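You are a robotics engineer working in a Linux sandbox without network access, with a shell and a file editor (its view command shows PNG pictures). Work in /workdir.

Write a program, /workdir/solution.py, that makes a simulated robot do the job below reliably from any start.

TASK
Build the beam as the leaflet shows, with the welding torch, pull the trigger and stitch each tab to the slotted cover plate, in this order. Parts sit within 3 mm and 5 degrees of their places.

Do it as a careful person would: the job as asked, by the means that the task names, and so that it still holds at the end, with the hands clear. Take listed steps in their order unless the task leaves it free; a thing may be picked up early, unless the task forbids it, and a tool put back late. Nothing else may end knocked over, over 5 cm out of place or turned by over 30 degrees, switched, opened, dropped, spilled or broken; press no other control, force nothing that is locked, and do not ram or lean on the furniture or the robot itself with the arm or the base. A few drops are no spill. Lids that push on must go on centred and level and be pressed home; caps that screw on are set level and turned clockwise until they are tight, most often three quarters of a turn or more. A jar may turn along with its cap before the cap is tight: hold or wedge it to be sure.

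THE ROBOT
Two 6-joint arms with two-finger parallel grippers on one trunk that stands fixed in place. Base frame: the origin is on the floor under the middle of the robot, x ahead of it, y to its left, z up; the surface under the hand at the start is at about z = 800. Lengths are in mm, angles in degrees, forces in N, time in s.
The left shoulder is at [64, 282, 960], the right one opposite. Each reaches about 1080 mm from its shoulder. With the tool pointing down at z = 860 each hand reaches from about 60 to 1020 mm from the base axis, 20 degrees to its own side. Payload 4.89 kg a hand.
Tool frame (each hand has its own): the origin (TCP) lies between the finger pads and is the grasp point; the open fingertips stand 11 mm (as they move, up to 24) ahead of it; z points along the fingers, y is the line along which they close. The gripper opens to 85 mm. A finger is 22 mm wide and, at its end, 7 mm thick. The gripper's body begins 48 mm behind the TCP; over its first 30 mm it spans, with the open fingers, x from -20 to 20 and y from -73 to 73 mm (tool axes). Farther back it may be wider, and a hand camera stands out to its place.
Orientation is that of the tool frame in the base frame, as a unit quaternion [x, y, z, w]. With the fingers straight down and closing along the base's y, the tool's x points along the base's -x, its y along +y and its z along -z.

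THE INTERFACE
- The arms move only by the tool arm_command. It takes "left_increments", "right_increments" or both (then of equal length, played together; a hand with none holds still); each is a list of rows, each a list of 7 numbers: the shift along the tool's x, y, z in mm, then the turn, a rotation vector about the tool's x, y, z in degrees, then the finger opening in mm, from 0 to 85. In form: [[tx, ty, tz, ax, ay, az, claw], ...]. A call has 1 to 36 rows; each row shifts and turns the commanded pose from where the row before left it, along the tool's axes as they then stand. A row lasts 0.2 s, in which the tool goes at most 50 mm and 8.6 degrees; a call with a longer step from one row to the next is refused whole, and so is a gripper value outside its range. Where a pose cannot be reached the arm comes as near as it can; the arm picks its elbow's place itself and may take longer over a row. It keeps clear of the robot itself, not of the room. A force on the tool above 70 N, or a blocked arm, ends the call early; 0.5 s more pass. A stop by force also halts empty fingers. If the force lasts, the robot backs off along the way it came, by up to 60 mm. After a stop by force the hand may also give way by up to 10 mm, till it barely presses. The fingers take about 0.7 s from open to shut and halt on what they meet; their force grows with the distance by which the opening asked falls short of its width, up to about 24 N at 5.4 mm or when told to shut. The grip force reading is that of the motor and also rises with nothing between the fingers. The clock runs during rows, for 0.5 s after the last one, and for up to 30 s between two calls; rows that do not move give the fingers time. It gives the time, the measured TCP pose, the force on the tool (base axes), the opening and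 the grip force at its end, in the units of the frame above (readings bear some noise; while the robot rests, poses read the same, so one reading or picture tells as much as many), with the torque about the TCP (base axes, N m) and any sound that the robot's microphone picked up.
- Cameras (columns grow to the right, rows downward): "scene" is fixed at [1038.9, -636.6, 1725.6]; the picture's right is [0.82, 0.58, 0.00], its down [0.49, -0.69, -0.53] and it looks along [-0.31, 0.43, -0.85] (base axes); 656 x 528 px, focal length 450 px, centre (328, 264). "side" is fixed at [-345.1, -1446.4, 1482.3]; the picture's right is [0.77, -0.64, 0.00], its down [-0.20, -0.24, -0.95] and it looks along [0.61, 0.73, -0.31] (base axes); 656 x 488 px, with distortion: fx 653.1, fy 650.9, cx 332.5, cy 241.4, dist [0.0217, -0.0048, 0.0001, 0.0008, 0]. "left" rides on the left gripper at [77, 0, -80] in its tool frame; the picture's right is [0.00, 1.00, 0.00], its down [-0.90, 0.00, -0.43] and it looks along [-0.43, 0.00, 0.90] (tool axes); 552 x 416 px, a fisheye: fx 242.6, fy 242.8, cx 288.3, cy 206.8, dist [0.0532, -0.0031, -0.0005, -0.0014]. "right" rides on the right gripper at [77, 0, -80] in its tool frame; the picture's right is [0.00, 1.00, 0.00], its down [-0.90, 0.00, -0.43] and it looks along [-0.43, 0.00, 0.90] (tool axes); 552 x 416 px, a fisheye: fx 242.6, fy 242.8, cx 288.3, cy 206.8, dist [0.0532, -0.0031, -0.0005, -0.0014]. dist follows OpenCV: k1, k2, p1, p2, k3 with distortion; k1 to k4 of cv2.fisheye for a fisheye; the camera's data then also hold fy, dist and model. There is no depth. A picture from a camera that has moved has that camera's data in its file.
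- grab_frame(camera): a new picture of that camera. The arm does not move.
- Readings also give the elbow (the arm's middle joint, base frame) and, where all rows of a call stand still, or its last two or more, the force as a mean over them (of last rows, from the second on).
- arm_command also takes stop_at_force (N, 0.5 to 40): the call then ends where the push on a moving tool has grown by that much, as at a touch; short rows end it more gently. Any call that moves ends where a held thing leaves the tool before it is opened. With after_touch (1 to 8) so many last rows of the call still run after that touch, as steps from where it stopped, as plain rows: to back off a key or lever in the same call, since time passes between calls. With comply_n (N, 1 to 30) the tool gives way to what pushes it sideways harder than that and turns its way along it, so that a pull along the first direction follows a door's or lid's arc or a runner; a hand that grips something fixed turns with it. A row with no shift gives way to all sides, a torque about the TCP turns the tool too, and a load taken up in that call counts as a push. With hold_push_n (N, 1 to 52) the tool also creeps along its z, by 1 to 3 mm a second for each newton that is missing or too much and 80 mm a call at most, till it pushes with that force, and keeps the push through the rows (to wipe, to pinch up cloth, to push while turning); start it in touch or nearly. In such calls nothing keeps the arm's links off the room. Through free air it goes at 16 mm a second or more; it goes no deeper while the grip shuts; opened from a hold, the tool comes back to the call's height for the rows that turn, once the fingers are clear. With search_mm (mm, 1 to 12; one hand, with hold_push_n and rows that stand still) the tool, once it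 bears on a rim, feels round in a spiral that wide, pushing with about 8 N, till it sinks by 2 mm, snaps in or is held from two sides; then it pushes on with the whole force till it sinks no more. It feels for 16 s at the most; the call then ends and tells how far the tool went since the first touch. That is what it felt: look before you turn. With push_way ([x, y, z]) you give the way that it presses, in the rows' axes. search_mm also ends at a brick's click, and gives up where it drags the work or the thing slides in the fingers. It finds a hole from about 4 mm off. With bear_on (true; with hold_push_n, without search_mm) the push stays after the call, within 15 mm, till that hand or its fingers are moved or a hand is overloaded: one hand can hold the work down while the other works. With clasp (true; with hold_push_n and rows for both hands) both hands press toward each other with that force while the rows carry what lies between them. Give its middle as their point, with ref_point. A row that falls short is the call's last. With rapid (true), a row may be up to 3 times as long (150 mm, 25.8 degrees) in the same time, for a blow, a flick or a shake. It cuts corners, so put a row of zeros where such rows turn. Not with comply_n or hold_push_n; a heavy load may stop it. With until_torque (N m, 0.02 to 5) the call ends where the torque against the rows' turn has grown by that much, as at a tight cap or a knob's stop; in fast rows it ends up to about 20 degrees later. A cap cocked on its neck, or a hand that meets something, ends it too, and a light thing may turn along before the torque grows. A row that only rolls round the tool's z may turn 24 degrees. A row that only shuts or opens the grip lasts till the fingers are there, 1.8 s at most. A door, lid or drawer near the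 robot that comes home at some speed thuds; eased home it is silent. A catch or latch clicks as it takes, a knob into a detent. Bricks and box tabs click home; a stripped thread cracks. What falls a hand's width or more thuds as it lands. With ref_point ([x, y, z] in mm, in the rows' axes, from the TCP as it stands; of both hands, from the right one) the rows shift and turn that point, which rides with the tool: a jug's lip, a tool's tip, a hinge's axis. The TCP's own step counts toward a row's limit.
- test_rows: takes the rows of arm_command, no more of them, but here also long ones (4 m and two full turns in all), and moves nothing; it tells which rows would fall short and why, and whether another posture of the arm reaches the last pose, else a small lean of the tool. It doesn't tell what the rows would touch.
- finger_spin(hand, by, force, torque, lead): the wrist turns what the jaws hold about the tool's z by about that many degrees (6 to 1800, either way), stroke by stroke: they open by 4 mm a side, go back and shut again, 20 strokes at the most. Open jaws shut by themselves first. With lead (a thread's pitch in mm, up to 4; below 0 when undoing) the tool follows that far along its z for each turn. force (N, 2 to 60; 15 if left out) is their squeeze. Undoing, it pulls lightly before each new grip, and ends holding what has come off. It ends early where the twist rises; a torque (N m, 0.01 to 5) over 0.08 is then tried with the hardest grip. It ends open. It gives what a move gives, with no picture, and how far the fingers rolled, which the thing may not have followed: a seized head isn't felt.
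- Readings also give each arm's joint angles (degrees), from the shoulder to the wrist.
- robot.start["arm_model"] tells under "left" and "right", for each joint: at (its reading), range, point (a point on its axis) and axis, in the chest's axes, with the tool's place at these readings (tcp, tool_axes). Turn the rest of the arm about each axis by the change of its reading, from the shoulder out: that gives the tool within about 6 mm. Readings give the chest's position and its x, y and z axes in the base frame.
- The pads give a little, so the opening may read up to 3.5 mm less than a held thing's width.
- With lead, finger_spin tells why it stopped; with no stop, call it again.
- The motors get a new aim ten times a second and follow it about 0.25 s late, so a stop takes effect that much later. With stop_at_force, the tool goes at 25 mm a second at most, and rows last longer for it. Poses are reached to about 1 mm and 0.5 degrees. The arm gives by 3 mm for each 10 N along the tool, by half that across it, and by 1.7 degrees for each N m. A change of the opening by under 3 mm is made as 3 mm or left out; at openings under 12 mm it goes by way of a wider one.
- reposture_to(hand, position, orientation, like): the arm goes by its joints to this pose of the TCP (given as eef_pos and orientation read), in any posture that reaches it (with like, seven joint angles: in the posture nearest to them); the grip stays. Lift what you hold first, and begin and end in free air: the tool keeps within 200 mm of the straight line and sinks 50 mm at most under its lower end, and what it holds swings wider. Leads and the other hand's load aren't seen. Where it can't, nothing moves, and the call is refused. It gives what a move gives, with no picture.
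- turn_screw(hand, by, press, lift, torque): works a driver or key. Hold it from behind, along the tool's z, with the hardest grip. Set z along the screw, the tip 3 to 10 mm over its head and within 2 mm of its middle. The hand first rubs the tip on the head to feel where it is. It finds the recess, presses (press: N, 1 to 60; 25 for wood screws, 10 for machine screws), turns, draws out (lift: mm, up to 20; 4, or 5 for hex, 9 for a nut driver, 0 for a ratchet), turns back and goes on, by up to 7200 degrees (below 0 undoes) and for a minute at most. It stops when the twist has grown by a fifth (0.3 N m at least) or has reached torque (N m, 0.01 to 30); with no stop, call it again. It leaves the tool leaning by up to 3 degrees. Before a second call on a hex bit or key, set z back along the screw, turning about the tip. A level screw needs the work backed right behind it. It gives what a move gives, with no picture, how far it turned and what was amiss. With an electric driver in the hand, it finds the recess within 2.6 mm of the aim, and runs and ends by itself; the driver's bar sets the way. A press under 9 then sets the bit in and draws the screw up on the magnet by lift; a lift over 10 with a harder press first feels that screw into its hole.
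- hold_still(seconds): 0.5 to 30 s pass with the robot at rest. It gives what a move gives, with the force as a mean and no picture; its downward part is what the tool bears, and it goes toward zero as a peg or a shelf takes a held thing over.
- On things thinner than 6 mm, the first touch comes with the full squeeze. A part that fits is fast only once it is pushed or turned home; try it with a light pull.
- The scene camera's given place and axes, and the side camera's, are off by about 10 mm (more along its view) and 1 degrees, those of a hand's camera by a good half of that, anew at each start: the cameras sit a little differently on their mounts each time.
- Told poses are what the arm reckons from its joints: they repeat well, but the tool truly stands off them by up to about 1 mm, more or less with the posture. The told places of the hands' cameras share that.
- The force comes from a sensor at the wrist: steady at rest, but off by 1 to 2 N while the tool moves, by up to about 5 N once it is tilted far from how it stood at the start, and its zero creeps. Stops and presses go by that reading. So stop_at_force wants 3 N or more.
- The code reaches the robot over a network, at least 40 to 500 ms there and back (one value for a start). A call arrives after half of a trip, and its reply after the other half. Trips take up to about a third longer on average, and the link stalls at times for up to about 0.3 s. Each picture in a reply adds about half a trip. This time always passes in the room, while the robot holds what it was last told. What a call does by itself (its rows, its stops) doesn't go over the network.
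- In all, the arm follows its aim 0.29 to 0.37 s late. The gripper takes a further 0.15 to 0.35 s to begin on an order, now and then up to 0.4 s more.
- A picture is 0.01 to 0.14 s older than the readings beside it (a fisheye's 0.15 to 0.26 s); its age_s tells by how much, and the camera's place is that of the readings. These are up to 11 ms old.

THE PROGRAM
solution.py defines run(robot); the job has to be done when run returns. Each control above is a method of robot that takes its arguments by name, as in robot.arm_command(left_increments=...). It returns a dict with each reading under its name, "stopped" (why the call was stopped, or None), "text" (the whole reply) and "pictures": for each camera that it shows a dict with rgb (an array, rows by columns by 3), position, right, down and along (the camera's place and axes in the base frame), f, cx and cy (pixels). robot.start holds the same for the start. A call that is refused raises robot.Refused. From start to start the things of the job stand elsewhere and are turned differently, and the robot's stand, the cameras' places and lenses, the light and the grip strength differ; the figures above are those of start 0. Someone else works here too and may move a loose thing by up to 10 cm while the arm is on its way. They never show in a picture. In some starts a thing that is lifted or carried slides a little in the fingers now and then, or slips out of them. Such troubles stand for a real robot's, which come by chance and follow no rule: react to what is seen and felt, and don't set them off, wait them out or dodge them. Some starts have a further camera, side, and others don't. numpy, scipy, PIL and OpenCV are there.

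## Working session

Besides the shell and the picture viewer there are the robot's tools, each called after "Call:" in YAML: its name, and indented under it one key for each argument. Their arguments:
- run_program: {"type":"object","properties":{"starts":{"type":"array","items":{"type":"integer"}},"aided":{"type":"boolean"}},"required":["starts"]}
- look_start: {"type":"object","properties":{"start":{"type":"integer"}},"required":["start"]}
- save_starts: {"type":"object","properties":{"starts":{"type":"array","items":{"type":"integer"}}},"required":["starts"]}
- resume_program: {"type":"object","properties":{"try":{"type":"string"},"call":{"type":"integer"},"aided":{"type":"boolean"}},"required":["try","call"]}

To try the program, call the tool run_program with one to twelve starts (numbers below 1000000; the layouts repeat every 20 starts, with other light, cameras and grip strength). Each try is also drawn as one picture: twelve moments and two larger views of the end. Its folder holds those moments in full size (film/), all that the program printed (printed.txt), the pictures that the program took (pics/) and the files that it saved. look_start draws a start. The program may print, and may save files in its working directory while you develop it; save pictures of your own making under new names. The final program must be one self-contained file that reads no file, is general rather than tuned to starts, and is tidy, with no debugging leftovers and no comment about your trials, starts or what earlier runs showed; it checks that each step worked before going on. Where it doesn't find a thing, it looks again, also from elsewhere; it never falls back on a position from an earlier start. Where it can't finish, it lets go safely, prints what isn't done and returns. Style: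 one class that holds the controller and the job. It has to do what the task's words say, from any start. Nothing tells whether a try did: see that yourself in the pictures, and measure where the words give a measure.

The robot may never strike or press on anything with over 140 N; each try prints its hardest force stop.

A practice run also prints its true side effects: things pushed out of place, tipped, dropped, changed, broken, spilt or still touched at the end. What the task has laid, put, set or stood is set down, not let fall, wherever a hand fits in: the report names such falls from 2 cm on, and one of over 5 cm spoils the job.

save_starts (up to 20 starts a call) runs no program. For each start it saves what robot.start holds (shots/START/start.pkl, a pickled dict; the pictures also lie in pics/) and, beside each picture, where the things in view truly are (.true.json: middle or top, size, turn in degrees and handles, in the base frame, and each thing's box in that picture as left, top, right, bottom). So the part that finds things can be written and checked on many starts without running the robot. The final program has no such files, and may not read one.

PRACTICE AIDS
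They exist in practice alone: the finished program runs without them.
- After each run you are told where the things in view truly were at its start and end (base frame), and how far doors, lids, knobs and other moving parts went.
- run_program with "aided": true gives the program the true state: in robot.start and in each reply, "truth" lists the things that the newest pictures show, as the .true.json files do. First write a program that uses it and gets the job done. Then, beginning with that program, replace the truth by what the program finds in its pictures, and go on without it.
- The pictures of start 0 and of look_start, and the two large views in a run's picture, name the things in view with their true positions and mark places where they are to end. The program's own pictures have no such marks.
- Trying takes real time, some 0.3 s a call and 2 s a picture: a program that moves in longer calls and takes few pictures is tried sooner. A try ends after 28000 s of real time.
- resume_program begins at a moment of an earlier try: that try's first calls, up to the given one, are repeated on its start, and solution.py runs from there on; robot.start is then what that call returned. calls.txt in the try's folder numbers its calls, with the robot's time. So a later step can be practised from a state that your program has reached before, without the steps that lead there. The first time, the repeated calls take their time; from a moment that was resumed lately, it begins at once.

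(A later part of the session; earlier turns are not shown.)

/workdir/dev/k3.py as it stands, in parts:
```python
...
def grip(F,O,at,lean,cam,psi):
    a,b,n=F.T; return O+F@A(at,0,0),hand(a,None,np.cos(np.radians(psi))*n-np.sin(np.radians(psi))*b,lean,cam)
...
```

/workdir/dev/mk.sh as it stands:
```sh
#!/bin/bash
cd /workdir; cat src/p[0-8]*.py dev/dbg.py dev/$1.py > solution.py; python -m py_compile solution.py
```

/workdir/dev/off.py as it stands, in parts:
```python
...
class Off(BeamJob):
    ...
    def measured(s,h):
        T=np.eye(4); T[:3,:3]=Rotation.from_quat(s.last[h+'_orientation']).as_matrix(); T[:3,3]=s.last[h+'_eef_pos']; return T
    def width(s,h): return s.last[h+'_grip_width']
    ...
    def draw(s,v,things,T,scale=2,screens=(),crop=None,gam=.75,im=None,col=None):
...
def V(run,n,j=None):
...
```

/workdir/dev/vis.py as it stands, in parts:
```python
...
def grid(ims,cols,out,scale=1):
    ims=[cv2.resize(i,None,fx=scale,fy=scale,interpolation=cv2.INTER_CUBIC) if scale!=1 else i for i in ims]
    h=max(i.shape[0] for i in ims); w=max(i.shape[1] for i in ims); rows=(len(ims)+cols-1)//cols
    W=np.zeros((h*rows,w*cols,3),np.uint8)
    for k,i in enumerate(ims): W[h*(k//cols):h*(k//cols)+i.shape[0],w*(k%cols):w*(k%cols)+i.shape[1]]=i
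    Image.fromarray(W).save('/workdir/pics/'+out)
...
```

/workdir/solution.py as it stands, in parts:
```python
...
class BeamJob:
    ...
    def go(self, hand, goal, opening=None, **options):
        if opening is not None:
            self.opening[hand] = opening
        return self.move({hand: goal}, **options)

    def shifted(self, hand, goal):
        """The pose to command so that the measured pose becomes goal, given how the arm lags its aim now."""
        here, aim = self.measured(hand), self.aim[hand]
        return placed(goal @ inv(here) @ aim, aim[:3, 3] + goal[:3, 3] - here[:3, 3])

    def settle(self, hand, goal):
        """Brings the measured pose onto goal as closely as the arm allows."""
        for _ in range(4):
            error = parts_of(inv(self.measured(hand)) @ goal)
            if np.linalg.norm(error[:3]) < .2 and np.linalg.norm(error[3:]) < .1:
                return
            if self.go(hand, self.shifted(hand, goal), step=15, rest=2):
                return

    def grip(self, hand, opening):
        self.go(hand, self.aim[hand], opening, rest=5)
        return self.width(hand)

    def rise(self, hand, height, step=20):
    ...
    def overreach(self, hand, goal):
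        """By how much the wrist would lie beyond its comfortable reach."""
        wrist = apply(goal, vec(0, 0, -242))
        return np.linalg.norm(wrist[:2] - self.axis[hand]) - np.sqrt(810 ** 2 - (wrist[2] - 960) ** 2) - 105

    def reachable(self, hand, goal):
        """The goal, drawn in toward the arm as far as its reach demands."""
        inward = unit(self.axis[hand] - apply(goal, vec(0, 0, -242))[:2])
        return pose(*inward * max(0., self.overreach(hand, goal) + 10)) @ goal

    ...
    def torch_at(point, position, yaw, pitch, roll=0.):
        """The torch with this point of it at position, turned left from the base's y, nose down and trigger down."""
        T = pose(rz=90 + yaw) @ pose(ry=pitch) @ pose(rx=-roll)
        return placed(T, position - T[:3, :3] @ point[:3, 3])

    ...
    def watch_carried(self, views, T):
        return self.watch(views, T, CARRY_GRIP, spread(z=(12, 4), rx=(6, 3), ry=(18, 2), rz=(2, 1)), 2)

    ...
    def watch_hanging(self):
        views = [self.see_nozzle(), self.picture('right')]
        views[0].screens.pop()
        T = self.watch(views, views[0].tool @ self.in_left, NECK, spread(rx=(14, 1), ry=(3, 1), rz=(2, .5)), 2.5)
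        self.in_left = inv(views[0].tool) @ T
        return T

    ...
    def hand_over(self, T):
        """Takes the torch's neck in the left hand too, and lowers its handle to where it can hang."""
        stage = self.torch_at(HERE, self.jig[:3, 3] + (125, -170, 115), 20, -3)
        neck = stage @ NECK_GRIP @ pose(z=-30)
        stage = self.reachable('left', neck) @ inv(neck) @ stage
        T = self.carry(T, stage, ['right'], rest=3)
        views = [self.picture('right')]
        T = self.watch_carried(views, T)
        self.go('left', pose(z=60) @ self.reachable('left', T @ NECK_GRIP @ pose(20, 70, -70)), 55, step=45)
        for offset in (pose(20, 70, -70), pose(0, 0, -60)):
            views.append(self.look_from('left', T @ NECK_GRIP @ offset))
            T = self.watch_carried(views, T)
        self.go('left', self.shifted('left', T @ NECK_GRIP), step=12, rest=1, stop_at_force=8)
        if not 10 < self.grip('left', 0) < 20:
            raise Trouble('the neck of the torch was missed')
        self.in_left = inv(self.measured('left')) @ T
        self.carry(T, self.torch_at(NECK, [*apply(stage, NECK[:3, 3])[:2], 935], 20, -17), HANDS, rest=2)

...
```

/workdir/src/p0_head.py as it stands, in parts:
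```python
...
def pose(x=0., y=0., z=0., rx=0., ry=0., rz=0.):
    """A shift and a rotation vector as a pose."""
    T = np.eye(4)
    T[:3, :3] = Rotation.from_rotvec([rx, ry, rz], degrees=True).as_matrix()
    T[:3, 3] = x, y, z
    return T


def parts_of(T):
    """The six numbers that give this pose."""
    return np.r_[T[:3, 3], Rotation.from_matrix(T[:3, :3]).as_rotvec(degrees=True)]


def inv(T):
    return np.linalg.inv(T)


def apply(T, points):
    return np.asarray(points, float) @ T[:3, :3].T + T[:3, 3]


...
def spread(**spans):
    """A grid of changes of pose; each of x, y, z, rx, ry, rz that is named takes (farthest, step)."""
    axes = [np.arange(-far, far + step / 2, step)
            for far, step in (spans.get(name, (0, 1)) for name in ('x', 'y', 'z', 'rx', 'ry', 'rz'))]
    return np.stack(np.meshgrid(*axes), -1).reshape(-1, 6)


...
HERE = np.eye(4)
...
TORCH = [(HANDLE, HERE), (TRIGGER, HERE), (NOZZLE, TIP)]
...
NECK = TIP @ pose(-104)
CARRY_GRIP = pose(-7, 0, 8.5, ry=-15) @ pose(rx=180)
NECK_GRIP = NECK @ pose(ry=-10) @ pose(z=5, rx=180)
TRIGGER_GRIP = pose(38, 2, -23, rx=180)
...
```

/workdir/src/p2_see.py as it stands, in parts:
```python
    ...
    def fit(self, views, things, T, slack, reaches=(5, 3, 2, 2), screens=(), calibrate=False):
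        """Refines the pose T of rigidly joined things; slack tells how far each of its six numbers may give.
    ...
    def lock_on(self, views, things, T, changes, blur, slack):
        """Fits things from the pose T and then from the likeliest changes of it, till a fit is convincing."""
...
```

View /workdir/pics/a.png

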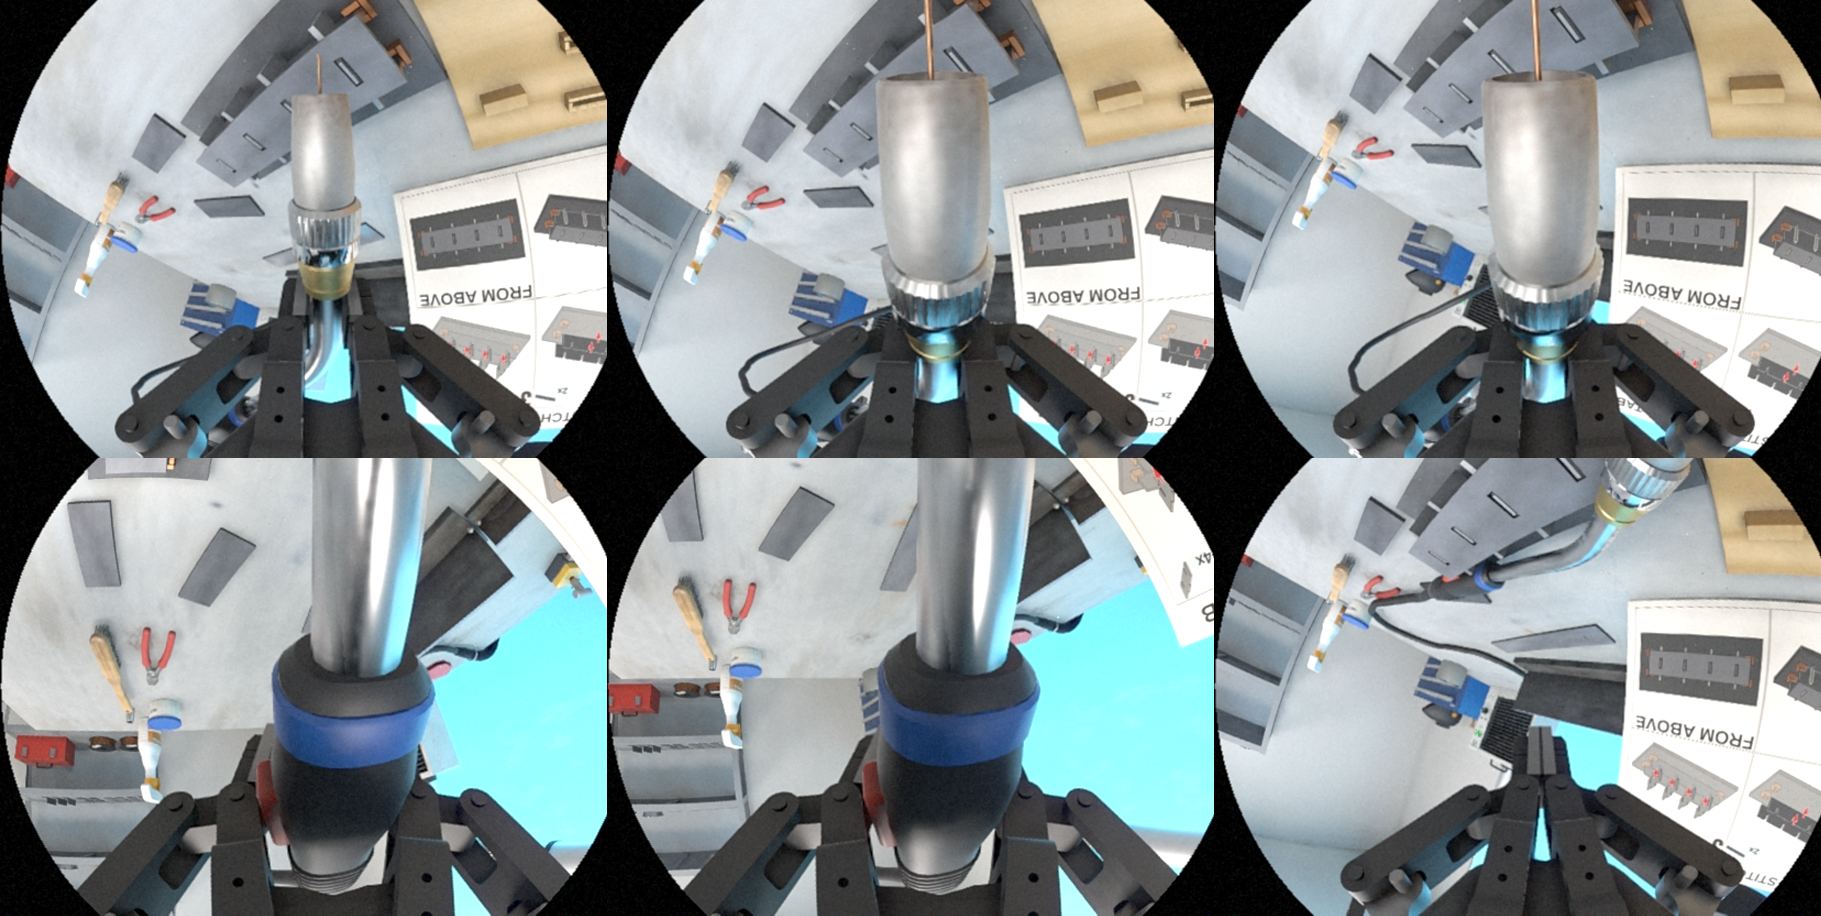

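```bash
cd /workdir; for r in 026 027 028 029; do echo == $r; cut -c1-210 runs/${r}_start0/printed.txt | head -34; done; grep -n "def deep" -A14 dev/tx.py | cut -c1-200
```

```text
== 026
neck [ 2.6 -1.8  0.  -1.4] tip [653. -65. 859.] slip [ 0.  -0.   0.6] w 35.6 15.1 Fr [-2.  1. -9.] Fl [ 2. -1.  1.] Tr [ 0.03 -0.03  0.26] Tl [ 0.05 -0.05 -0.35] hold r [-12.  -0.   3.] l [232.  27.  -6.] []
free [ 3.1 -6.3 -4.  -7.4] tip [652. -68. 868.] slip [ 4.1 -4.5  0.6] w 70.0 14.8 Fr [ 1. -0. -3.] Fl [-1. -0.  1.] Tr [ 0.12 -0.16  0.07] Tl [ 0.11 -0.18 -0.26] hold r [-9.  3. 25.] l [232.  27.  -6.] []
hung [  2.5 -16.5  -1.1 -13.6] tip [653. -69. 963.] slip [ -3.  -10.2  -0.1] w 70.0 14.8 Fr [ 0. -0. -3.] Fl [-4. -0. -4.] Tr [ 0.14 -0.15  0.04] Tl [ 0.06 -0.21 -0.2 ] hold r [-25.  -1. -13.] l [231.  27.  -6.
deep 44 8 f0 [0.1, 0.3, -1.5] [  2.6 -16.9  -1.2 -14. ] tip [653. -69. 964.] slip [ 0.2 -0.3  0.1] w 39.2 14.8 Fr [-0.  0. -1.] Fl [-3. -1. -4.] Tr [0.02 0.02 0.05] Tl [ 0.09 -0.24 -0.15] hold r [43.  2. -8.] l
    trig 4.1 in tool [ 0.7  1.7 -7.6] ff 23.3
deep 44 16 f0 [-0.4, 0.2, -0.8] [  2.6 -17.2  -0.  -13.4] tip [653. -69. 963.] slip [-1.2 -0.3 -0. ] w 40.3 14.8 Fr [-2. -0. -0.] Fl [-1.  0. -4.] Tr [ 0.09 -0.14  0.08] Tl [-0.03 -0.02 -0.29] hold r [ 43.   3.
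    trig 4.0 in tool [  1.1   2.  -17.3] ff 20.3
deep 44 22 f0 [0.1, 0.5, -0.4] [  2.8 -16.7  -0.1 -13.2] tip [653. -69. 962.] slip [0.2 0.6 0.1] w 42.0 14.8 Fr [ 2.  0. -1.] Fl [-4. -1. -3.] Tr [0.04 0.08 0.08] Tl [ 0.08  0.11 -0.15] hold r [ 43.   2. -25.] 
    trig 4.0 in tool [  1.2   1.8 -24.6] ff 11.9
deep 44 28 f0 [0.2, -0.1, -1.0] [  3.  -17.4  -0.6 -14. ] tip [652. -70. 964.] slip [ 0.1 -0.2  0. ] w 43.7 14.8 Fr [-0.  0.  0.] Fl [-3. -1. -5.] Tr [ 0.18 -0.15  0.1 ] Tl [ 0.05 -0.19 -0.15] hold r [ 43.   2.
    trig 4.0 in tool [  1.1   2.2 -27.7] ff 8.1
deep 10 28 f0 [0.3, 1.4, -1.0] [  2.4 -17.2  -1.1 -14.1] tip [653. -69. 964.] slip [ 0.4  0.1 -0.5] w 38.1 14.8 Fr [-1. -2.  0.] Fl [-2.  0. -4.] Tr [0.23 0.05 0.01] Tl [ 0.08 -0.18 -0.31] hold r [  9.   0. -29
    trig -0.0 in tool [  0.7   0.2 -28.8] ff 8.0
deep -25 28 f0 [-0.1, 0.7, -0.4] [  2.2 -17.3  -1.8 -14.6] tip [653. -69. 965.] slip [ 0.4 -0.2 -0.4] w 37.5 15.1 Fr [ 1. -1. -1.] Fl [-4.  0. -4.] Tr [ 0.18  0.07 -0.04] Tl [ 0.03 -0.05 -0.36] hold r [-26.   0
    trig -0.0 in tool [  0.7   0.3 -28.5] ff 8.3
== 027
neck [ 2.8 -1.7  0.  -1.3] tip [652. -65. 858.] slip [-0.   0.3  0.5] w 35.6 15.1 Fr [-2. -0. -9.] Fl [ 2. -2.  1.] Tr [ 0.1  -0.08  0.29] Tl [ 0.04 -0.06 -0.34] hold r [-12.  -1.   2.] l [232.  27.  -5.] []
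free [ 3.1 -6.3 -3.4 -7.1] tip [652. -66. 867.] slip [ 3.5 -4.6  0.4] w 70.0 15.1 Fr [ 1. -1. -2.] Fl [-1. -0.  1.] Tr [ 0.17 -0.05  0.11] Tl [ 0.11 -0.19 -0.27] hold r [-9.  2. 25.] l [232.  28.  -5.] []
hung [  2.5 -16.2  -1.1 -13.4] tip [653. -68. 961.] slip [ -2.4 -10.   -0.2] w 70.0 15.1 Fr [ 1. -1. -2.] Fl [-3. -0. -5.] Tr [ 0.19 -0.07  0.08] Tl [ 0.05 -0.22 -0.17] hold r [-24.  -2. -14.] l [231.  28.  -5.
deep 30 30 f0 [0.2, 0.6, -1.3] [  2.5 -16.6  -0.6 -13.4] tip [653. -68. 961.] slip [-0.6 -0.4  0.1] w 44.5 15.1 Fr [-0.  0. -1.] Fl [-3. -0. -5.] Tr [-0.03  0.    0.03] Tl [ 0.11 -0.21 -0.24] hold r [ 29.   3. 
    trig 4.0 in tool [  1.1   2.3 -29. ] ff 7.9
alone [ 1.  -6.9  0.6 -5.1] tip [659. -55. 906.] slip [-1.4  9.7 -1.5] w 42.0 55.2 Fr [-1. -0. -2.] Fl [-0. -0.  0.] Tr [ 0.01 -0.02 -0.02] Tl [ 0.06 -0.06  0.  ] hold r [ 34.   3. -25.] l [305.  59. 158.] []
(2, -4, 0) [  0.5 -13.2  -1.2 -11.1] tip [ 678.  -84. 1001.] slip [ 1.  -9.2 -1.4] w 41.2 55.2 Fr [-1. -0. -8.] Fl [ 0. -0.  0.] Tr [ 0.01  0.02 -0.21] Tl [ 0.06  0.02 -0.02] hold r [ 31.   3. -23.] l [330.  80
    trig 4.0 in tool [ -0.9   2.4 -22.9] [1.   0.04 0.  ]
(-3, 8, 8) [  0.9 -17.2   8.6  -8.4] tip [ 641. -129. 1054.] slip [ -0.3 -25.5   0.2] w 40.3 55.2 Fr [-2.  1. -8.] Fl [-0. -0.  0.] Tr [ 0.03 -0.19  0.11] Tl [ 0.05 -0.05 -0.01] hold r [ 23.   2. -16.] l [361. 
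    trig 4.0 in tool [ -0.5   1.4 -17.6] [ 0.9   0.03 -0.43]
(-6, 18, 20) [-0.4  6.   7.   9. ] tip [ 617. -126.  994.] slip [ 11.8 -12.9   2.6] w 39.5 55.2 Fr [ 1. -1. -8.] Fl [-0. -1.  0.] Tr [ 0.27 -1.41  0.36] Tl [ 0.07 -0.05  0.01] hold r [20.  1. -6.] l [350.   9. 
    trig 4.0 in tool [  4.8   2.  -10.3] [ 0.8   0.01 -0.6 ]
STOP stopped in row 8 (right hand): the held thing left the tool; the commanded pose is now the measured one
(-8, 25, 30) [-2.  0. -0.  0.] tip [ 704. -100.  812.] slip [ 28.2 -25.9  -0.8] w 0.0 55.2 Fr [-0. -0.  4.] Fl [-0. -1.  1.] Tr [ 0.13 -0.46 -0.11] Tl [ 0.06 -0.01 -0.01] hold r [ -9.  90. 250.] l [331. 105. 25
== 028
deep 40 21 f0 [-0.4, 0.4, -1.2] [  2.5 -16.   -1.2 -13.3] tip [653. -68. 962.] slip [0.  0.2 0. ] w 42.0 15.1 Fr [ 1. -0. -1.] Fl [-4. -1. -3.] Tr [0.09 0.09 0.07] Tl [ 0.02  0.01 -0.2 ] hold r [ 40.   2. -22.]
    trig 4.0 in tool [  0.1   2.4 -22.5] ff 14.3
(2, -4, 0) [ 1.9 -6.1  1.2 -4.1] tip [670. -79. 959.] slip [-1.2 -2.1 -0.2] w 40.9 15.1 Fr [  3.   1. -10.] Fl [-3. -1.  1.] Tr [-0.03 -0.02 -0.02] Tl [ 0.06 -0.14 -0.28] hold r [ 39.   3. -22.] l [231.  28.  -
    trig 4.0 in tool [  0.6   2.5 -21.7] 17.5
off left 6.3 []
(-5, 8, 8) [-4.6  7.3  7.7 10.4] tip [ 659. -120.  930.] slip [ 0.3 -0.8  0.3] w 40.3 15.1 Fr [  4.  -3. -15.] Fl [-1.  2.  6.] Tr [-0.    0.04  0.15] Tl [ 0.17  0.05 -0.24] hold r [ 39.   3. -21.] l [231.  27.
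    trig 4.0 in tool [  0.3   2.4 -21.1] 19.0
off left 6.9 []
(-12, 18, 20) [-11.8  17.1  19.3  25.3] tip [ 644. -139.  908.] slip [ 0.6 -0.9 -0.1] w 39.5 14.8 Fr [  5.  -6. -19.] Fl [1. 4. 9.] Tr [ 0.14 -0.02  0.05] Tl [ 0.17  0.08 -0.14] hold r [ 38.   2. -20.] l [230. 
    trig 4.0 in tool [  0.6   2.  -20.3] 19.6
off left 7.0 []
off right 4.9 []
(-17, 25, 30) [-17.   24.7  30.   37.5] tip [ 641. -159.  890.] slip [ 0.  -0.2 -0.2] w 39.2 15.1 Fr [  5.  -5. -21.] Fl [ 3.  5. 12.] Tr [ 0.24 -0.11  0.09] Tl [ 0.07  0.32 -0.21] hold r [ 38.   2. -20.] l [23
    trig 4.0 in tool [  0.7   1.9 -20.3] 20.2
off left 6.1 []
off right 5.6 []
(-20, 28, 38) [-20.2  27.7  37.9  44.5] tip [ 636. -160.  875.] slip [ 0.2 -0.2 -0.3] w 39.2 15.1 Fr [  6.  -5. -21.] Fl [ 3.  5. 13.] Tr [ 0.35 -0.15  0.02] Tl [-0.    0.22 -0.21] hold r [ 38.   2. -20.] l [23
    trig 4.0 in tool [  0.8   1.8 -20. ] 19.6
off left 5.8 []
off right 5.4 []
(-20, 28, 38) [-19.8  28.3  38.4  45.2] tip [ 635. -261.  874.] slip [-0.5  0.1  0.3] w 39.2 15.1 Fr [  6.  -6. -20.] Fl [ 4.  6. 12.] Tr [ 0.3  -0.18  0.12] Tl [ 0.04  0.25 -0.23] hold r [ 38.   2. -20.] l [23
    trig 4.0 in tool [  0.5   2.  -19.7] 20.1
off left 6.3 []
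off right 5.2 []
(-20, 28, 38) [-19.8  27.7  38.1  44.6] tip [ 634. -109.  876.] slip [-0.2 -0.4 -0. ] w 39.2 15.1 Fr [  4.  -4. -22.] Fl [ 3.  4. 13.] Tr [ 0.31 -0.2   0.08] Tl [ 0.03  0.28 -0.29] hold r [ 37.   2. -19.] l [23
    trig 4.0 in tool [  1.1   1.9 -19.4] 20.3
off left 6.0 []
off right 5.0 []
(-20, 28, 38) [-20.3  27.5  39.   45. ] tip [ 637. -259.  875.] slip [-0.8 -0.2 -0.6] w 39.2 15.1 Fr [  5.  -6. -21.] Fl [ 5.  6. 13.] Tr [ 0.28 -0.23  0.14] Tl [ 0.06  0.25 -0.32] hold r [ 38.   2. -19.] l [23
    trig 4.0 in tool [  0.8   1.6 -18.8] 20.2
== 029
grip [  2.5 -16.2  -0.6 -13.1] in [  0.9   2.3 -23.6] l [231.  28.  -4.] Fr [ 1. -0. -1.] Tr 0.03 w 42.0 13.0 trig 4.0 t 216.0 
(-8, 30, 28) [-6.6 26.6 26.1 36.5] in [  1.5   2.2 -21.4] l [230.  27.  -5.] Fr [  4.  -2. -20.] Tr 0.12 w 40.0 19.0 trig 4.0 t 226.1 
    [-6.7 26.8 25.9 36.5] in [  1.4   1.9 -20.1] l [230.  27.  -5.] Fr [  1.  -5. -18.] Tr 0.27 w 39.5 20.1 trig 4.0 t 243.6 
    [-6.6 26.7 25.4 36.1] in [  1.1   1.7 -19.6] l [230.  27.  -5.] Fr [ -1.  -5. -18.] Tr 0.29 w 39.2 20.0 trig 4.0 t 263.2 
    [-6.5 26.1 25.8 35.9] in [  1.3   1.8 -19.6] l [229.  26.  -6.] Fr [ -4.  -6. -17.] Tr 0.32 w 39.2 19.8 trig 4.0 t 283.1 
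back [  2.8 -17.7   0.  -13.9] in [  0.9   1.9 -20.7] l [230.  27.  -6.] Fr [-3.  2. -1.] Tr -0.03 w 42.0 16.7 trig 4.0 t 296.8 
grip [  3.  -17.7  -0.6 -14.2] in [ -0.4   2.5 -24.8] l [230.  27.  -6.] Fr [ 0. -1. -0.] Tr 0.03 w 41.7 12.2 trig 4.0 t 305.4 
(-12, 20, 45) [-11.2  17.2  38.9  37.1] in [ -0.4   1.7 -20.8] l [229.  26.  -7.] Fr [ -2.  -1. -18.] Tr 0.08 w 39.2 19.0 trig 4.0 t 316.7 
    [-11.5  17.6  38.6  37.2] in [ -0.4   1.7 -20.6] l [229.  26.  -6.] Fr [ -4.  -3. -19.] Tr 0.06 w 39.2 19.2 trig 4.0 t 334.2 
    [-11.8  17.4  38.5  37. ] in [ -0.6   1.6 -20.4] l [229.  25.  -8.] Fr [ -4.  -3. -19.] Tr 0.08 w 38.9 20.3 trig 4.0 t 353.7 
    [-12.1  17.9  37.8  37. ] in [ -0.5   1.2 -19.9] l [228.  25.  -8.] Fr [ -5.  -4. -19.] Tr 0.24 w 38.9 19.2 trig 4.0 t 373.4 
back [  2.7 -17.1  -6.  -17. ] in [ -0.9   1.7 -22.3] l [229.  25.  -7.] Fr [-10.  -1.  -3.] Tr 0.05 w 41.2 12.8 trig 4.0 t 387.3 
grip [  2.8 -17.7  -5.3 -17.1] in [ -4.8   2.2 -25.1] l [229.  25.  -7.] Fr [ 0. -1. -0.] Tr 0.17 w 41.7 12.6 trig 4.0 t 396.2 
(-3, 42, 18) [-2.7 40.6 18.2 41.2] in [ -4.1   1.7 -23. ] l [228.  25.  -9.] Fr [  1.  -1. -19.] Tr 0.19 w 40.3 15.9 trig 4.0 t 407.1 
    [-3.  41.2 18.4 41.7] in [ -3.9   1.7 -22.5] l [227.  25.  -8.] Fr [  1.  -5. -17.] Tr 0.43 w 40.3 17.7 trig 4.0 t 424.6 
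    [-3.3 41.2 19.2 42.2] in [ -3.8   2.2 -21.9] l [227.  25.  -9.] Fr [  1.  -5. -17.] Tr 0.31 w 40.0 18.9 trig 4.0 t 444.2 
    [-3.4 41.4 18.3 41.8] in [ -4.    1.9 -20.8] l [227.  25.  -9.] Fr [  1.  -5. -18.] Tr 0.33 w 39.5 20.3 trig 4.0 t 463.8 
back [  2.3 -17.7  -1.2 -14.6] in [ -4.5   2.5 -23.1] l [228.  26.  -9.] Fr [-8. -1. -2.] Tr 0.27 w 42.0 13.5 trig 4.0 t 478.0 
grip [  2.2 -18.   -1.8 -15.2] in [ -8.4   2.2 -24.8] l [228.  25.  -9.] Fr [-1. -1. -1.] Tr 0.13 w 41.7 12.5 trig 4.0 t 485.9 
(-14, 12, 58) [-14.1  11.5  52.5  39.5] in [ -8.3   1.4 -20.7] l [227.  24. -11.] Fr [  2.   5. -20.] Tr 0.0 w 39.5 20.2 trig 4.1 t 496.5 
    [-14.   11.7  50.3  38.6] in [ -8.1   1.8 -18.6] l [227.  24. -11.] Fr [  2.   2. -19.] Tr 0.07 w 39.5 21.7 trig 4.1 t 514.1 
    [-13.4  11.2  49.9  37.9] in [ -8.3   1.9 -17. ] l [227.  23. -11.] Fr [  2.   2. -19.] Tr 0.09 w 39.2 23.4 trig 4.1 t 533.6 
    [-11.4   9.3  46.4  34.6] in [ -7.7   1.6 -13.7] l [225.  21. -17.] Fr [ -1.  -0. -18.] Tr 0.11 w 39.5 23.4 trig 4.1 t 553.2 
back [  1.6 -19.6  -9.1 -20.8] in [-6.9  1.8 -7.5] l [223.  22. -18.] Fr [10.  3.  6.] Tr 0.11 w 39.5 23.5 trig 4.1 t 567.5 
181:    def deep(s, at, deep, lean=0, psi=0, cam=1, off=2):
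182-        a, b, n = s.F.T; c, d = np.cos(np.radians(psi)), np.sin(np.radians(psi))
183-        R = hand(a, None, c * n - d * b, lean, cam); T = s.O + s.F @ A(at, off, 0) + deep * R[:, 2]
184-        s.go('right', T, R, g=70, step=10, turn=5, still=1); f = s.last['right_force']
185-        s.go('right', g=0, still=6); s.state(f'deep {at} {deep} f0 {f}')
186-        print('    trig', s.T.get('torch trigger', {}).get('now'), 'in tool', (s.pose('right')[1].T @ (s.O + s.F @ A(at, 0, 0) - s.pose('right')[0])).round(1), 'ff', s.last['right_finger_force'])
```

```bash
cd /workdir/dev; cat > t24.py <<'E'
from off import *
ims=[]
for run,nl,nr in (('048',8,9),('049',2,1),('049',14,13),('042',20,21)):
    j,l=V(run,nl); _,r=V(run,nr)
    things=[(m,inv(TRIGGER_GRIP)@at) for m,at in TORCH[:1]]
    G=j.lock_on([r],things,r.tool if nl!=8 else l.tool@j.in_left@TRIGGER_GRIP,spread(x=(12,4),z=(20,4),ry=(12,3),rz=(3,3)),2.5,(8,4,8,0,8,8))
    G,sh=j.fit([r],things,G,(8,4,8,0,8,8))
    T=G@inv(TRIGGER_GRIP)
    print(run,'in right',parts_of(inv(r.tool)@G),sh,'neck in left',apply(inv(l.tool)@T,NECK[:3,3]), 'hands', parts_of(inv(l.tool@inv(NECK_GRIP)@TRIGGER_GRIP)@r.tool))
    ims.append(j.draw(r,things,G,1))
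grid(ims,4,'a.png',.9)
E
python t24.py
```

```text
048 in right [ 2.31  1.07 -2.56 -1.01 -1.52  1.32] 0.8043478260869565 neck in left [-0.01  1.26  8.29] hands [ -1.54 -10.46   9.39   2.1    2.46   1.41]
049 in right [0.81 0.24 0.94 0.   4.91 0.05] 0.696969696969697 neck in left [ 3.72 -0.9   0.82] hands [10.4   1.88 34.37  2.16  6.6  -1.99]
049 in right [ 9.66  0.24  2.26  0.04 11.75  0.55] 0.6875 neck in left [  6.1    1.23 -20.46] hands [ 9.71  2.39 33.63  1.79  6.29 -2.  ]
042 in right [ 1.48  0.73  3.58  0.01  1.75 -0.42] 0.7272727272727273 neck in left [ 0.97 -0.65 14.56] hands [ 1.08 -0.56 10.09  0.52 -0.53 -0.31]
```

View /workdir/pics/a.png

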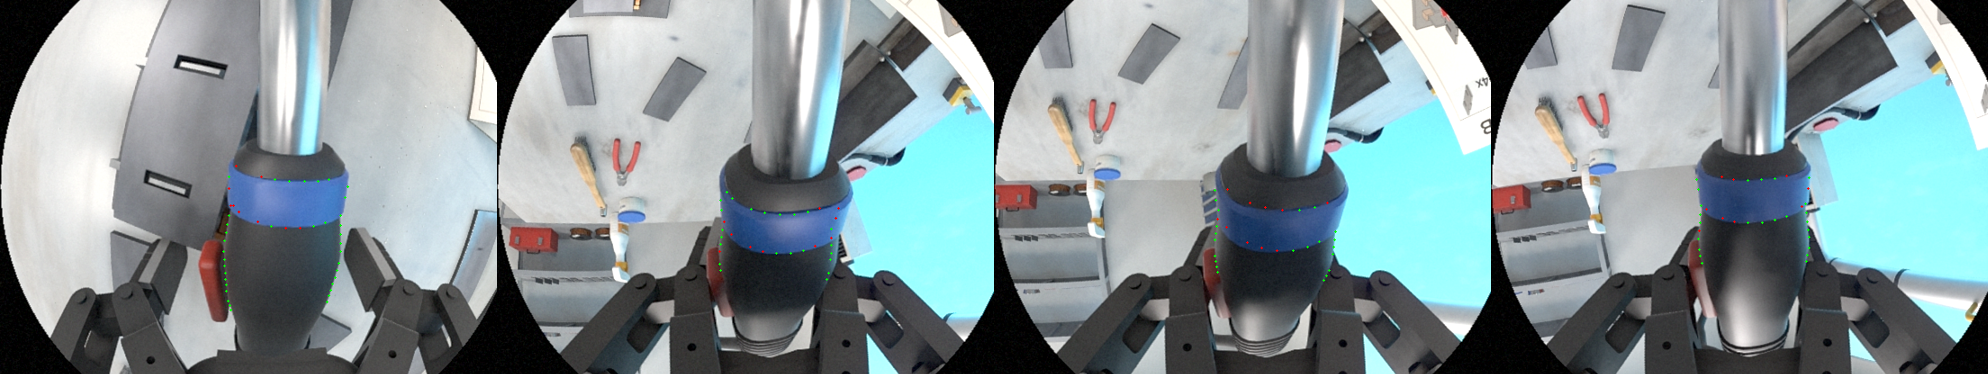

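```bash
cd /workdir/dev; cat > t25.py <<'E'
from off import *
for run,ns in (('048',(6,8,10,11,12)),('049',(2,4)),('047',(8,10,11,12,13,15,20)),('045',(8,10,11,12,13,15,20))):
  for n in ns:
    j,l=V(run,n)
    print(run,n,l.hand,'hands', parts_of(inv(j.measured('left')@inv(NECK_GRIP)@TRIGGER_GRIP)@j.measured('right')), j.last['time_s'], j.last['right_torque'], j.last['left_torque'])
E
python t25.py
```

```text
048 6 left hands [-46.04   7.96 -39.95   7.13  21.36  -5.02] 808.1 [0.14, 0.35, 0.17] [0.06, 0.01, -0.62]
048 8 left hands [ -1.54 -10.46   9.39   2.1    2.46   1.41] 817.7 [0.03, 0.08, 0.59] [0.05, 0.02, -0.58]
048 10 left hands [ 4.67  0.76 27.25  3.98  5.94 -1.28] 837.9 [0.25, -0.23, -0.07] [0.24, -0.01, -0.41]
048 11 left hands [ 6.35  2.56 33.92  3.77  6.05 -1.94] 843.0 [0.14, -0.42, -0.04] [0.12, -0.02, -0.19]
048 12 left hands [ 6.89  3.18 34.79  2.78  5.79 -2.13] 848.9 [0.03, -0.43, 0.25] [0.11, -0.06, -0.01]
049 2 left hands [10.4   1.88 34.37  2.16  6.6  -1.99] 852.3 [0.19, -0.45, 0.4] [-0.24, 0.06, -0.11]
049 4 left hands [10.12  2.54 34.38  1.96  6.7  -2.01] 855.2 [0.13, -0.56, 0.36] [-0.27, 0.15, -0.04]
047 8 left hands [ -1.46 -11.36  -0.77  -2.62   0.33   3.7 ] 488.1 [0.11, 0.1, -0.02] [-0.14, 0.54, -0.58]
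047 10 left hands [-0.17  0.14  5.3   0.06 -0.06 -0.49] 505.9 [0.32, 0.13, -0.17] [0.12, 0.18, -0.52]
047 11 left hands [ 0.1  -1.28  8.25  0.34  0.14 -0.37] 510.9 [0.0, 0.02, -0.32] [0.06, -0.1, -0.56]
047 12 left hands [ 0.05  0.06  9.73  0.02 -0.06 -0.57] 515.4 [0.1, -0.05, -0.15] [0.04, -0.02, -0.61]
047 13 left hands [ 0.63  0.01 11.23  0.27  0.16 -0.45] 520.5 [0.05, 0.03, -0.1] [0.15, -0.11, -0.46]
047 15 left hands [ 0.27 -0.53 10.04  0.01 -0.01 -0.3 ] 525.9 [0.25, 0.08, -0.25] [0.09, -0.15, -0.53]
047 20 left hands [ 0.97  0.38  9.15 -0.11 -0.04 -0.51] 577.1 [0.18, 0.1, -0.12] [0.14, -0.13, -0.53]
045 8 left hands [ 1.37 -5.54 -1.9  -3.64  1.27  2.21] 525.8 [0.02, -0.03, -0.01] [-0.14, 0.28, -1.07]
045 10 left hands [ 0.88  3.09  1.11 -0.53  0.11 -1.02] 547.5 [-0.08, -0.12, -0.38] [0.15, -0.01, -0.77]
045 11 left hands [ 0.58  3.31  3.07  0.25  0.05 -1.22] 553.1 [-0.31, -0.07, -0.23] [0.46, -0.08, -0.84]
045 12 left hands [ 0.64  3.75  5.94  0.22  0.01 -1.07] 558.4 [-0.13, 0.12, -0.35] [0.52, -0.25, -0.62]
045 13 left hands [ 0.62  3.78  9.29  0.78  0.09 -1.22] 562.8 [0.08, 0.21, -0.4] [0.39, -0.54, -0.61]
045 15 left hands [ 0.52  3.91  9.92  0.7   0.3  -1.15] 571.2 [0.02, 0.19, -0.41] [0.39, -0.43, -0.56]
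045 20 left hands [ 0.54  4.77  9.37  0.69  0.26 -1.35] 597.4 [0.0, 0.35, -0.37] [0.18, -0.57, -0.67]
```

```bash
cd /workdir; python - <<'E'
p='src/p1_move.py'; s=open(p).read()
a=s.index("    def settle("); b=s.index("    def grip(self")
s=s[:a]+'''    def settle(self, hand, goal):
        """Brings the measured pose onto goal as closely as the arm allows, unless something holds it off."""
        for _ in range(4):
            error, lag = (parts_of(inv(self.measured(hand)) @ T) for T in (goal, self.aim[hand]))
            if np.linalg.norm(error[:3]) < .2 and np.linalg.norm(error[3:]) < .1:
                return
            if np.linalg.norm(lag[:3]) > 4:
                self.go(hand, goal, step=15, rest=2)
                return
            if self.go(hand, self.shifted(hand, goal), step=15, rest=2):
                return

'''+s[b:]
open(p,'w').write(s)
p='src/p5_torch.py'; s=open(p).read()
s=s.replace('''        stage = self.torch_at(HERE, self.jig[:3, 3] + (125, -170, 115), 20, -3)
        neck = stage @ NECK_GRIP @ pose(z=-30)
        stage = self.reachable('left', neck) @ inv(neck) @ stage
''','''        stages = [self.torch_at(HERE, self.jig[:3, 3] + (125, y, 115), 20, -3) for y in range(-170, 30, 10)]
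        stage = min(stages, key=lambda stage: max(-10, self.overreach('left', stage @ NECK_GRIP @ pose(z=-30))))
''')
open(p,'w').write(s)
E
dev/mk.sh r8
```

```text
(no output)
```

Call:
resume_program:
  try: "033_start15"
  call: 366
  aided: true

```text
start 15: the program ran to its end; ended at 781 s after 17 calls; force stops 0; side effects: none; picture: runs/050_start15/film.png
truly, at the start (base frame, mm): long notched rail middle [765.0, 247.0, 829.0], turned 0.0 degrees; long notched rail middle [765.0, 207.0, 829.0], turned 0.0 degrees; short cross rib middle [684.0, 137.0, 831.0], turned -90.0 degrees; short cross rib middle [738.0, 137.0, 831.0], turned -90.0 degrees; short cross rib middle [792.0, 137.0, 831.0], turned -90.0 degrees; short cross rib middle [846.0, 137.0, 831.0], turned -90.0 degrees; slotted cover plate middle [765.0, 41.0, 827.0], turned 0.0 degrees; welding torch middle [895.0, -291.0, 814.0], turned -144.0 degrees; beam jig middle [735.0, -135.0, 813.0], turned -90.0 degrees; steel test coupon middle [700.0, -335.0, 803.0], turned -86.0 degrees; welding magnet middle [705.0, 326.0, 808.0], turned 10.0 degrees; magnetic earth clamp middle [695.0, 465.0, 831.0], turned -90.0 degrees; trigger mode dial middle [880.0, 445.0, 1068.0], turned to 0.0 degrees (shut 0.0, open 70.0); gas nozzle middle [870.0, -117.0, 813.0], turned -144.0 degrees; steel test coupon middle [850.0, -356.0, 803.0], turned -109.0 degrees; beam parts board middle [765.0, 135.0, 812.0], turned -90.0 degrees
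truly, at the end (base frame, mm): long notched rail middle [715.0, -136.0, 832.0], turned -90.0 degrees; long notched rail middle [755.0, -136.0, 832.0], turned -90.0 degrees; short cross rib middle [735.0, -211.0, 834.0], turned 0.0 degrees; short cross rib middle [735.0, -161.0, 834.0], turned 0.0 degrees; short cross rib middle [736.0, -111.0, 834.0], turned 0.0 degrees; short cross rib middle [736.0, -61.0, 834.0], turned 0.0 degrees; slotted cover plate middle [735.0, -136.0, 854.0], turned -90.0 degrees; welding torch middle [798.0, -100.0, 920.0], turned -131.0 degrees; torch trigger middle [831.0, -170.0, 914.0], slid to -0.0 (shut 0.0, open 4.0); steel test coupon middle [850.0, -356.0, 803.0], turned -109.0 degrees; beam jig middle [735.0, -135.0, 813.0], turned -90.0 degrees; flat steel plate middle [1021.0, -308.0, 803.0], turned -79.0 degrees; steel test coupon middle [700.0, -335.0, 803.0], turned -86.0 degrees; gas nozzle middle [733.0, 63.0, 934.0], turned -131.0 degrees; tall steel tee joint middle [1150.0, -304.0, 858.0], turned -90.0 degrees; leaflet middle [1015.0, 110.0, 933.0], turned -90.0 degrees
truly, parts that move: trigger mode dial turns from 0 (shut) to 70 (open) degrees: 0 at the start, 0 to 0 on the way, 0 at the end; torch trigger slides from 0 (shut) to 4 (open) mm: -0 at the start, -0 to -0 on the way, -0 at the end
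TROUBLE the torch is not where the hands should have it
```

```bash
cd /workdir; cat runs/050_start15/log.txt | cut -c1-220; cd dev; cat > t26.py <<'E'
from off import *
ims=[]
for run,n in (('047',3),('048',3),('050',3)):
    j,v=V(run,n); ims.append((255*np.clip(v.rgb*.85,0,1)**.75).astype(np.uint8)); print(j.width('right'), j.last['right_force'], j.last['right_torque'])
grid(ims,3,'a.png',1)
E
python t26.py
```

```text
740s pic 1 right take_torch find look_from
740s spot torch 0.94
753s pic 2 right weld take_torch look_from
753s refresh torch [ 1.67 -1.81  1.39] 0.88
780s pic 3 right run weld hand_over
780s watch [-1.67  1.4   1.32 -3.27 -3.46  2.61] 0.4
35.6 [0.1, -3.8, -9.6] [0.18, 0.26, -0.94]
36.0 [-0.4, -2.4, -8.3] [0.07, 0.1, -0.7]
38.8 [-0.4, -2.8, -8.7] [0.03, 0.18, -0.91]
```

View /workdir/pics/a.png

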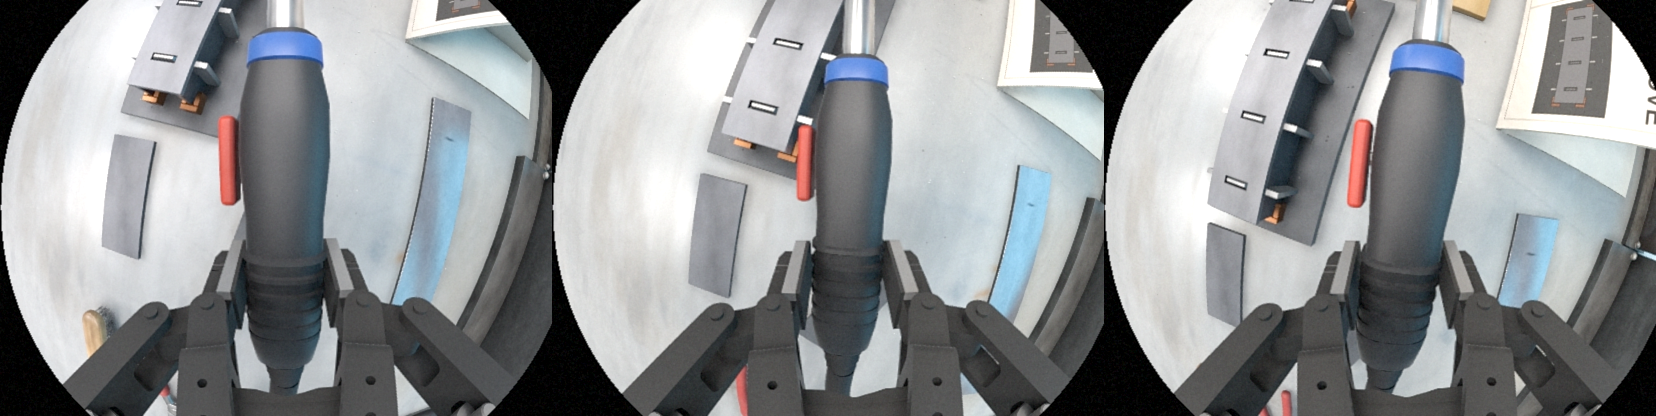

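```bash
cd /workdir; python - <<'E'
p='src/p5_torch.py'; s=open(p).read()
s=s.replace("(125, y, 115), 20, -3)","(125, y, 115), 12, -3)").replace("[:2], 935], 20, -17)","[:2], 935], 12, -17)")
s=s.replace("spread(z=(12, 4), rx=(6, 3), ry=(18, 2), rz=(2, 1)), 2)","spread(x=(6, 6), z=(16, 4), ry=(18, 2), rz=(12, 1)), 2)")
s=s.replace("spread(rx=(14, 1), ry=(3, 1), rz=(2, .5)), 2.5)","spread(rx=(24, 1), ry=(3, 1), rz=(2, .5)), 2.5)")
open(p,'w').write(s)
E
dev/mk.sh r8; cd dev; cat > t27.py <<'E'
from off import *
for run in ('047','048','050'):
    j,v=V(run,3); t=time.time(); j.watch_carried([v], v.tool@inv(CARRY_GRIP)); print(time.time()-t)
E
python t27.py
```

```text
watch [-0.49 -0.12  1.52 -2.5   3.35  0.39] 0.8275862068965517
0.07337594032287598
watch [-5.4   1.11 14.29  6.2   0.94  4.11] 0.8547008547008547
2.7710394859313965
watch [-2.56 -1.35 -0.02 -5.51  1.05  6.03] 0.9224137931034483
0.6573965549468994
```

Call:
resume_program:
  try: "033_start15"
  call: 366
  aided: true

```text
start 15: the program ran to its end; ended at 898 s after 60 calls; force stops 0; side effects: none; picture: runs/051_start15/film.png
truly, at the start (base frame, mm): long notched rail middle [765.0, 247.0, 829.0], turned 0.0 degrees; long notched rail middle [765.0, 207.0, 829.0], turned 0.0 degrees; short cross rib middle [684.0, 137.0, 831.0], turned -90.0 degrees; short cross rib middle [738.0, 137.0, 831.0], turned -90.0 degrees; short cross rib middle [792.0, 137.0, 831.0], turned -90.0 degrees; short cross rib middle [846.0, 137.0, 831.0], turned -90.0 degrees; slotted cover plate middle [765.0, 41.0, 827.0], turned 0.0 degrees; welding torch middle [895.0, -291.0, 814.0], turned -144.0 degrees; beam jig middle [735.0, -135.0, 813.0], turned -90.0 degrees; steel test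 coupon middle [700.0, -335.0, 803.0], turned -86.0 degrees; welding magnet middle [705.0, 326.0, 808.0], turned 10.0 degrees; magnetic earth clamp middle [695.0, 465.0, 831.0], turned -90.0 degrees; trigger mode dial middle [880.0, 445.0, 1068.0], turned to 0.0 degrees (shut 0.0, open 70.0); gas nozzle middle [870.0, -117.0, 813.0], turned -144.0 degrees; steel test coupon middle [850.0, -356.0, 803.0], turned -109.0 degrees; beam parts board middle [765.0, 135.0, 812.0], turned -90.0 degrees
truly, at the end (base frame, mm): long notched rail middle [715.0, -136.0, 832.0], turned -90.0 degrees; long notched rail middle [755.0, -136.0, 832.0], turned -90.0 degrees; short cross rib middle [735.0, -211.0, 834.0], turned 0.0 degrees; short cross rib middle [735.0, -161.0, 834.0], turned 0.0 degrees; short cross rib middle [736.0, -111.0, 834.0], turned 0.0 degrees; short cross rib middle [736.0, -61.0, 834.0], turned 0.0 degrees; slotted cover plate middle [735.0, -136.0, 854.0], turned -90.0 degrees; welding torch middle [793.0, -153.0, 964.0], turned -140.0 degrees; gas nozzle middle [745.0, 4.0, 1028.0], turned -140.0 degrees; torch trigger middle [820.0, -221.0, 936.0], slid to -0.0 (shut 0.0, open 4.0); beam jig middle [735.0, -135.0, 813.0], turned -90.0 degrees; beam parts board middle [765.0, 135.0, 812.0], turned -90.0 degrees; leaflet middle [1015.0, 110.0, 933.0], turned -90.0 degrees; steel test coupon middle [850.0, -356.0, 803.0], turned -109.0 degrees; flat steel plate middle [1021.0, -308.0, 803.0], turned -79.0 degrees; steel test coupon middle [700.0, -335.0, 803.0], turned -86.0 degrees
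truly, parts that move: trigger mode dial turns from 0 (shut) to 70 (open) degrees: 0 at the start, 0 to 0 on the way, 0 at the end; torch trigger slides from 0 (shut) to 4 (open) mm: -0 at the start, -0 to 4 on the way, -0 at the end
Stitching was broken off: a pose is out of reach.
TROUBLE the nozzle is not where the hands should have it
```

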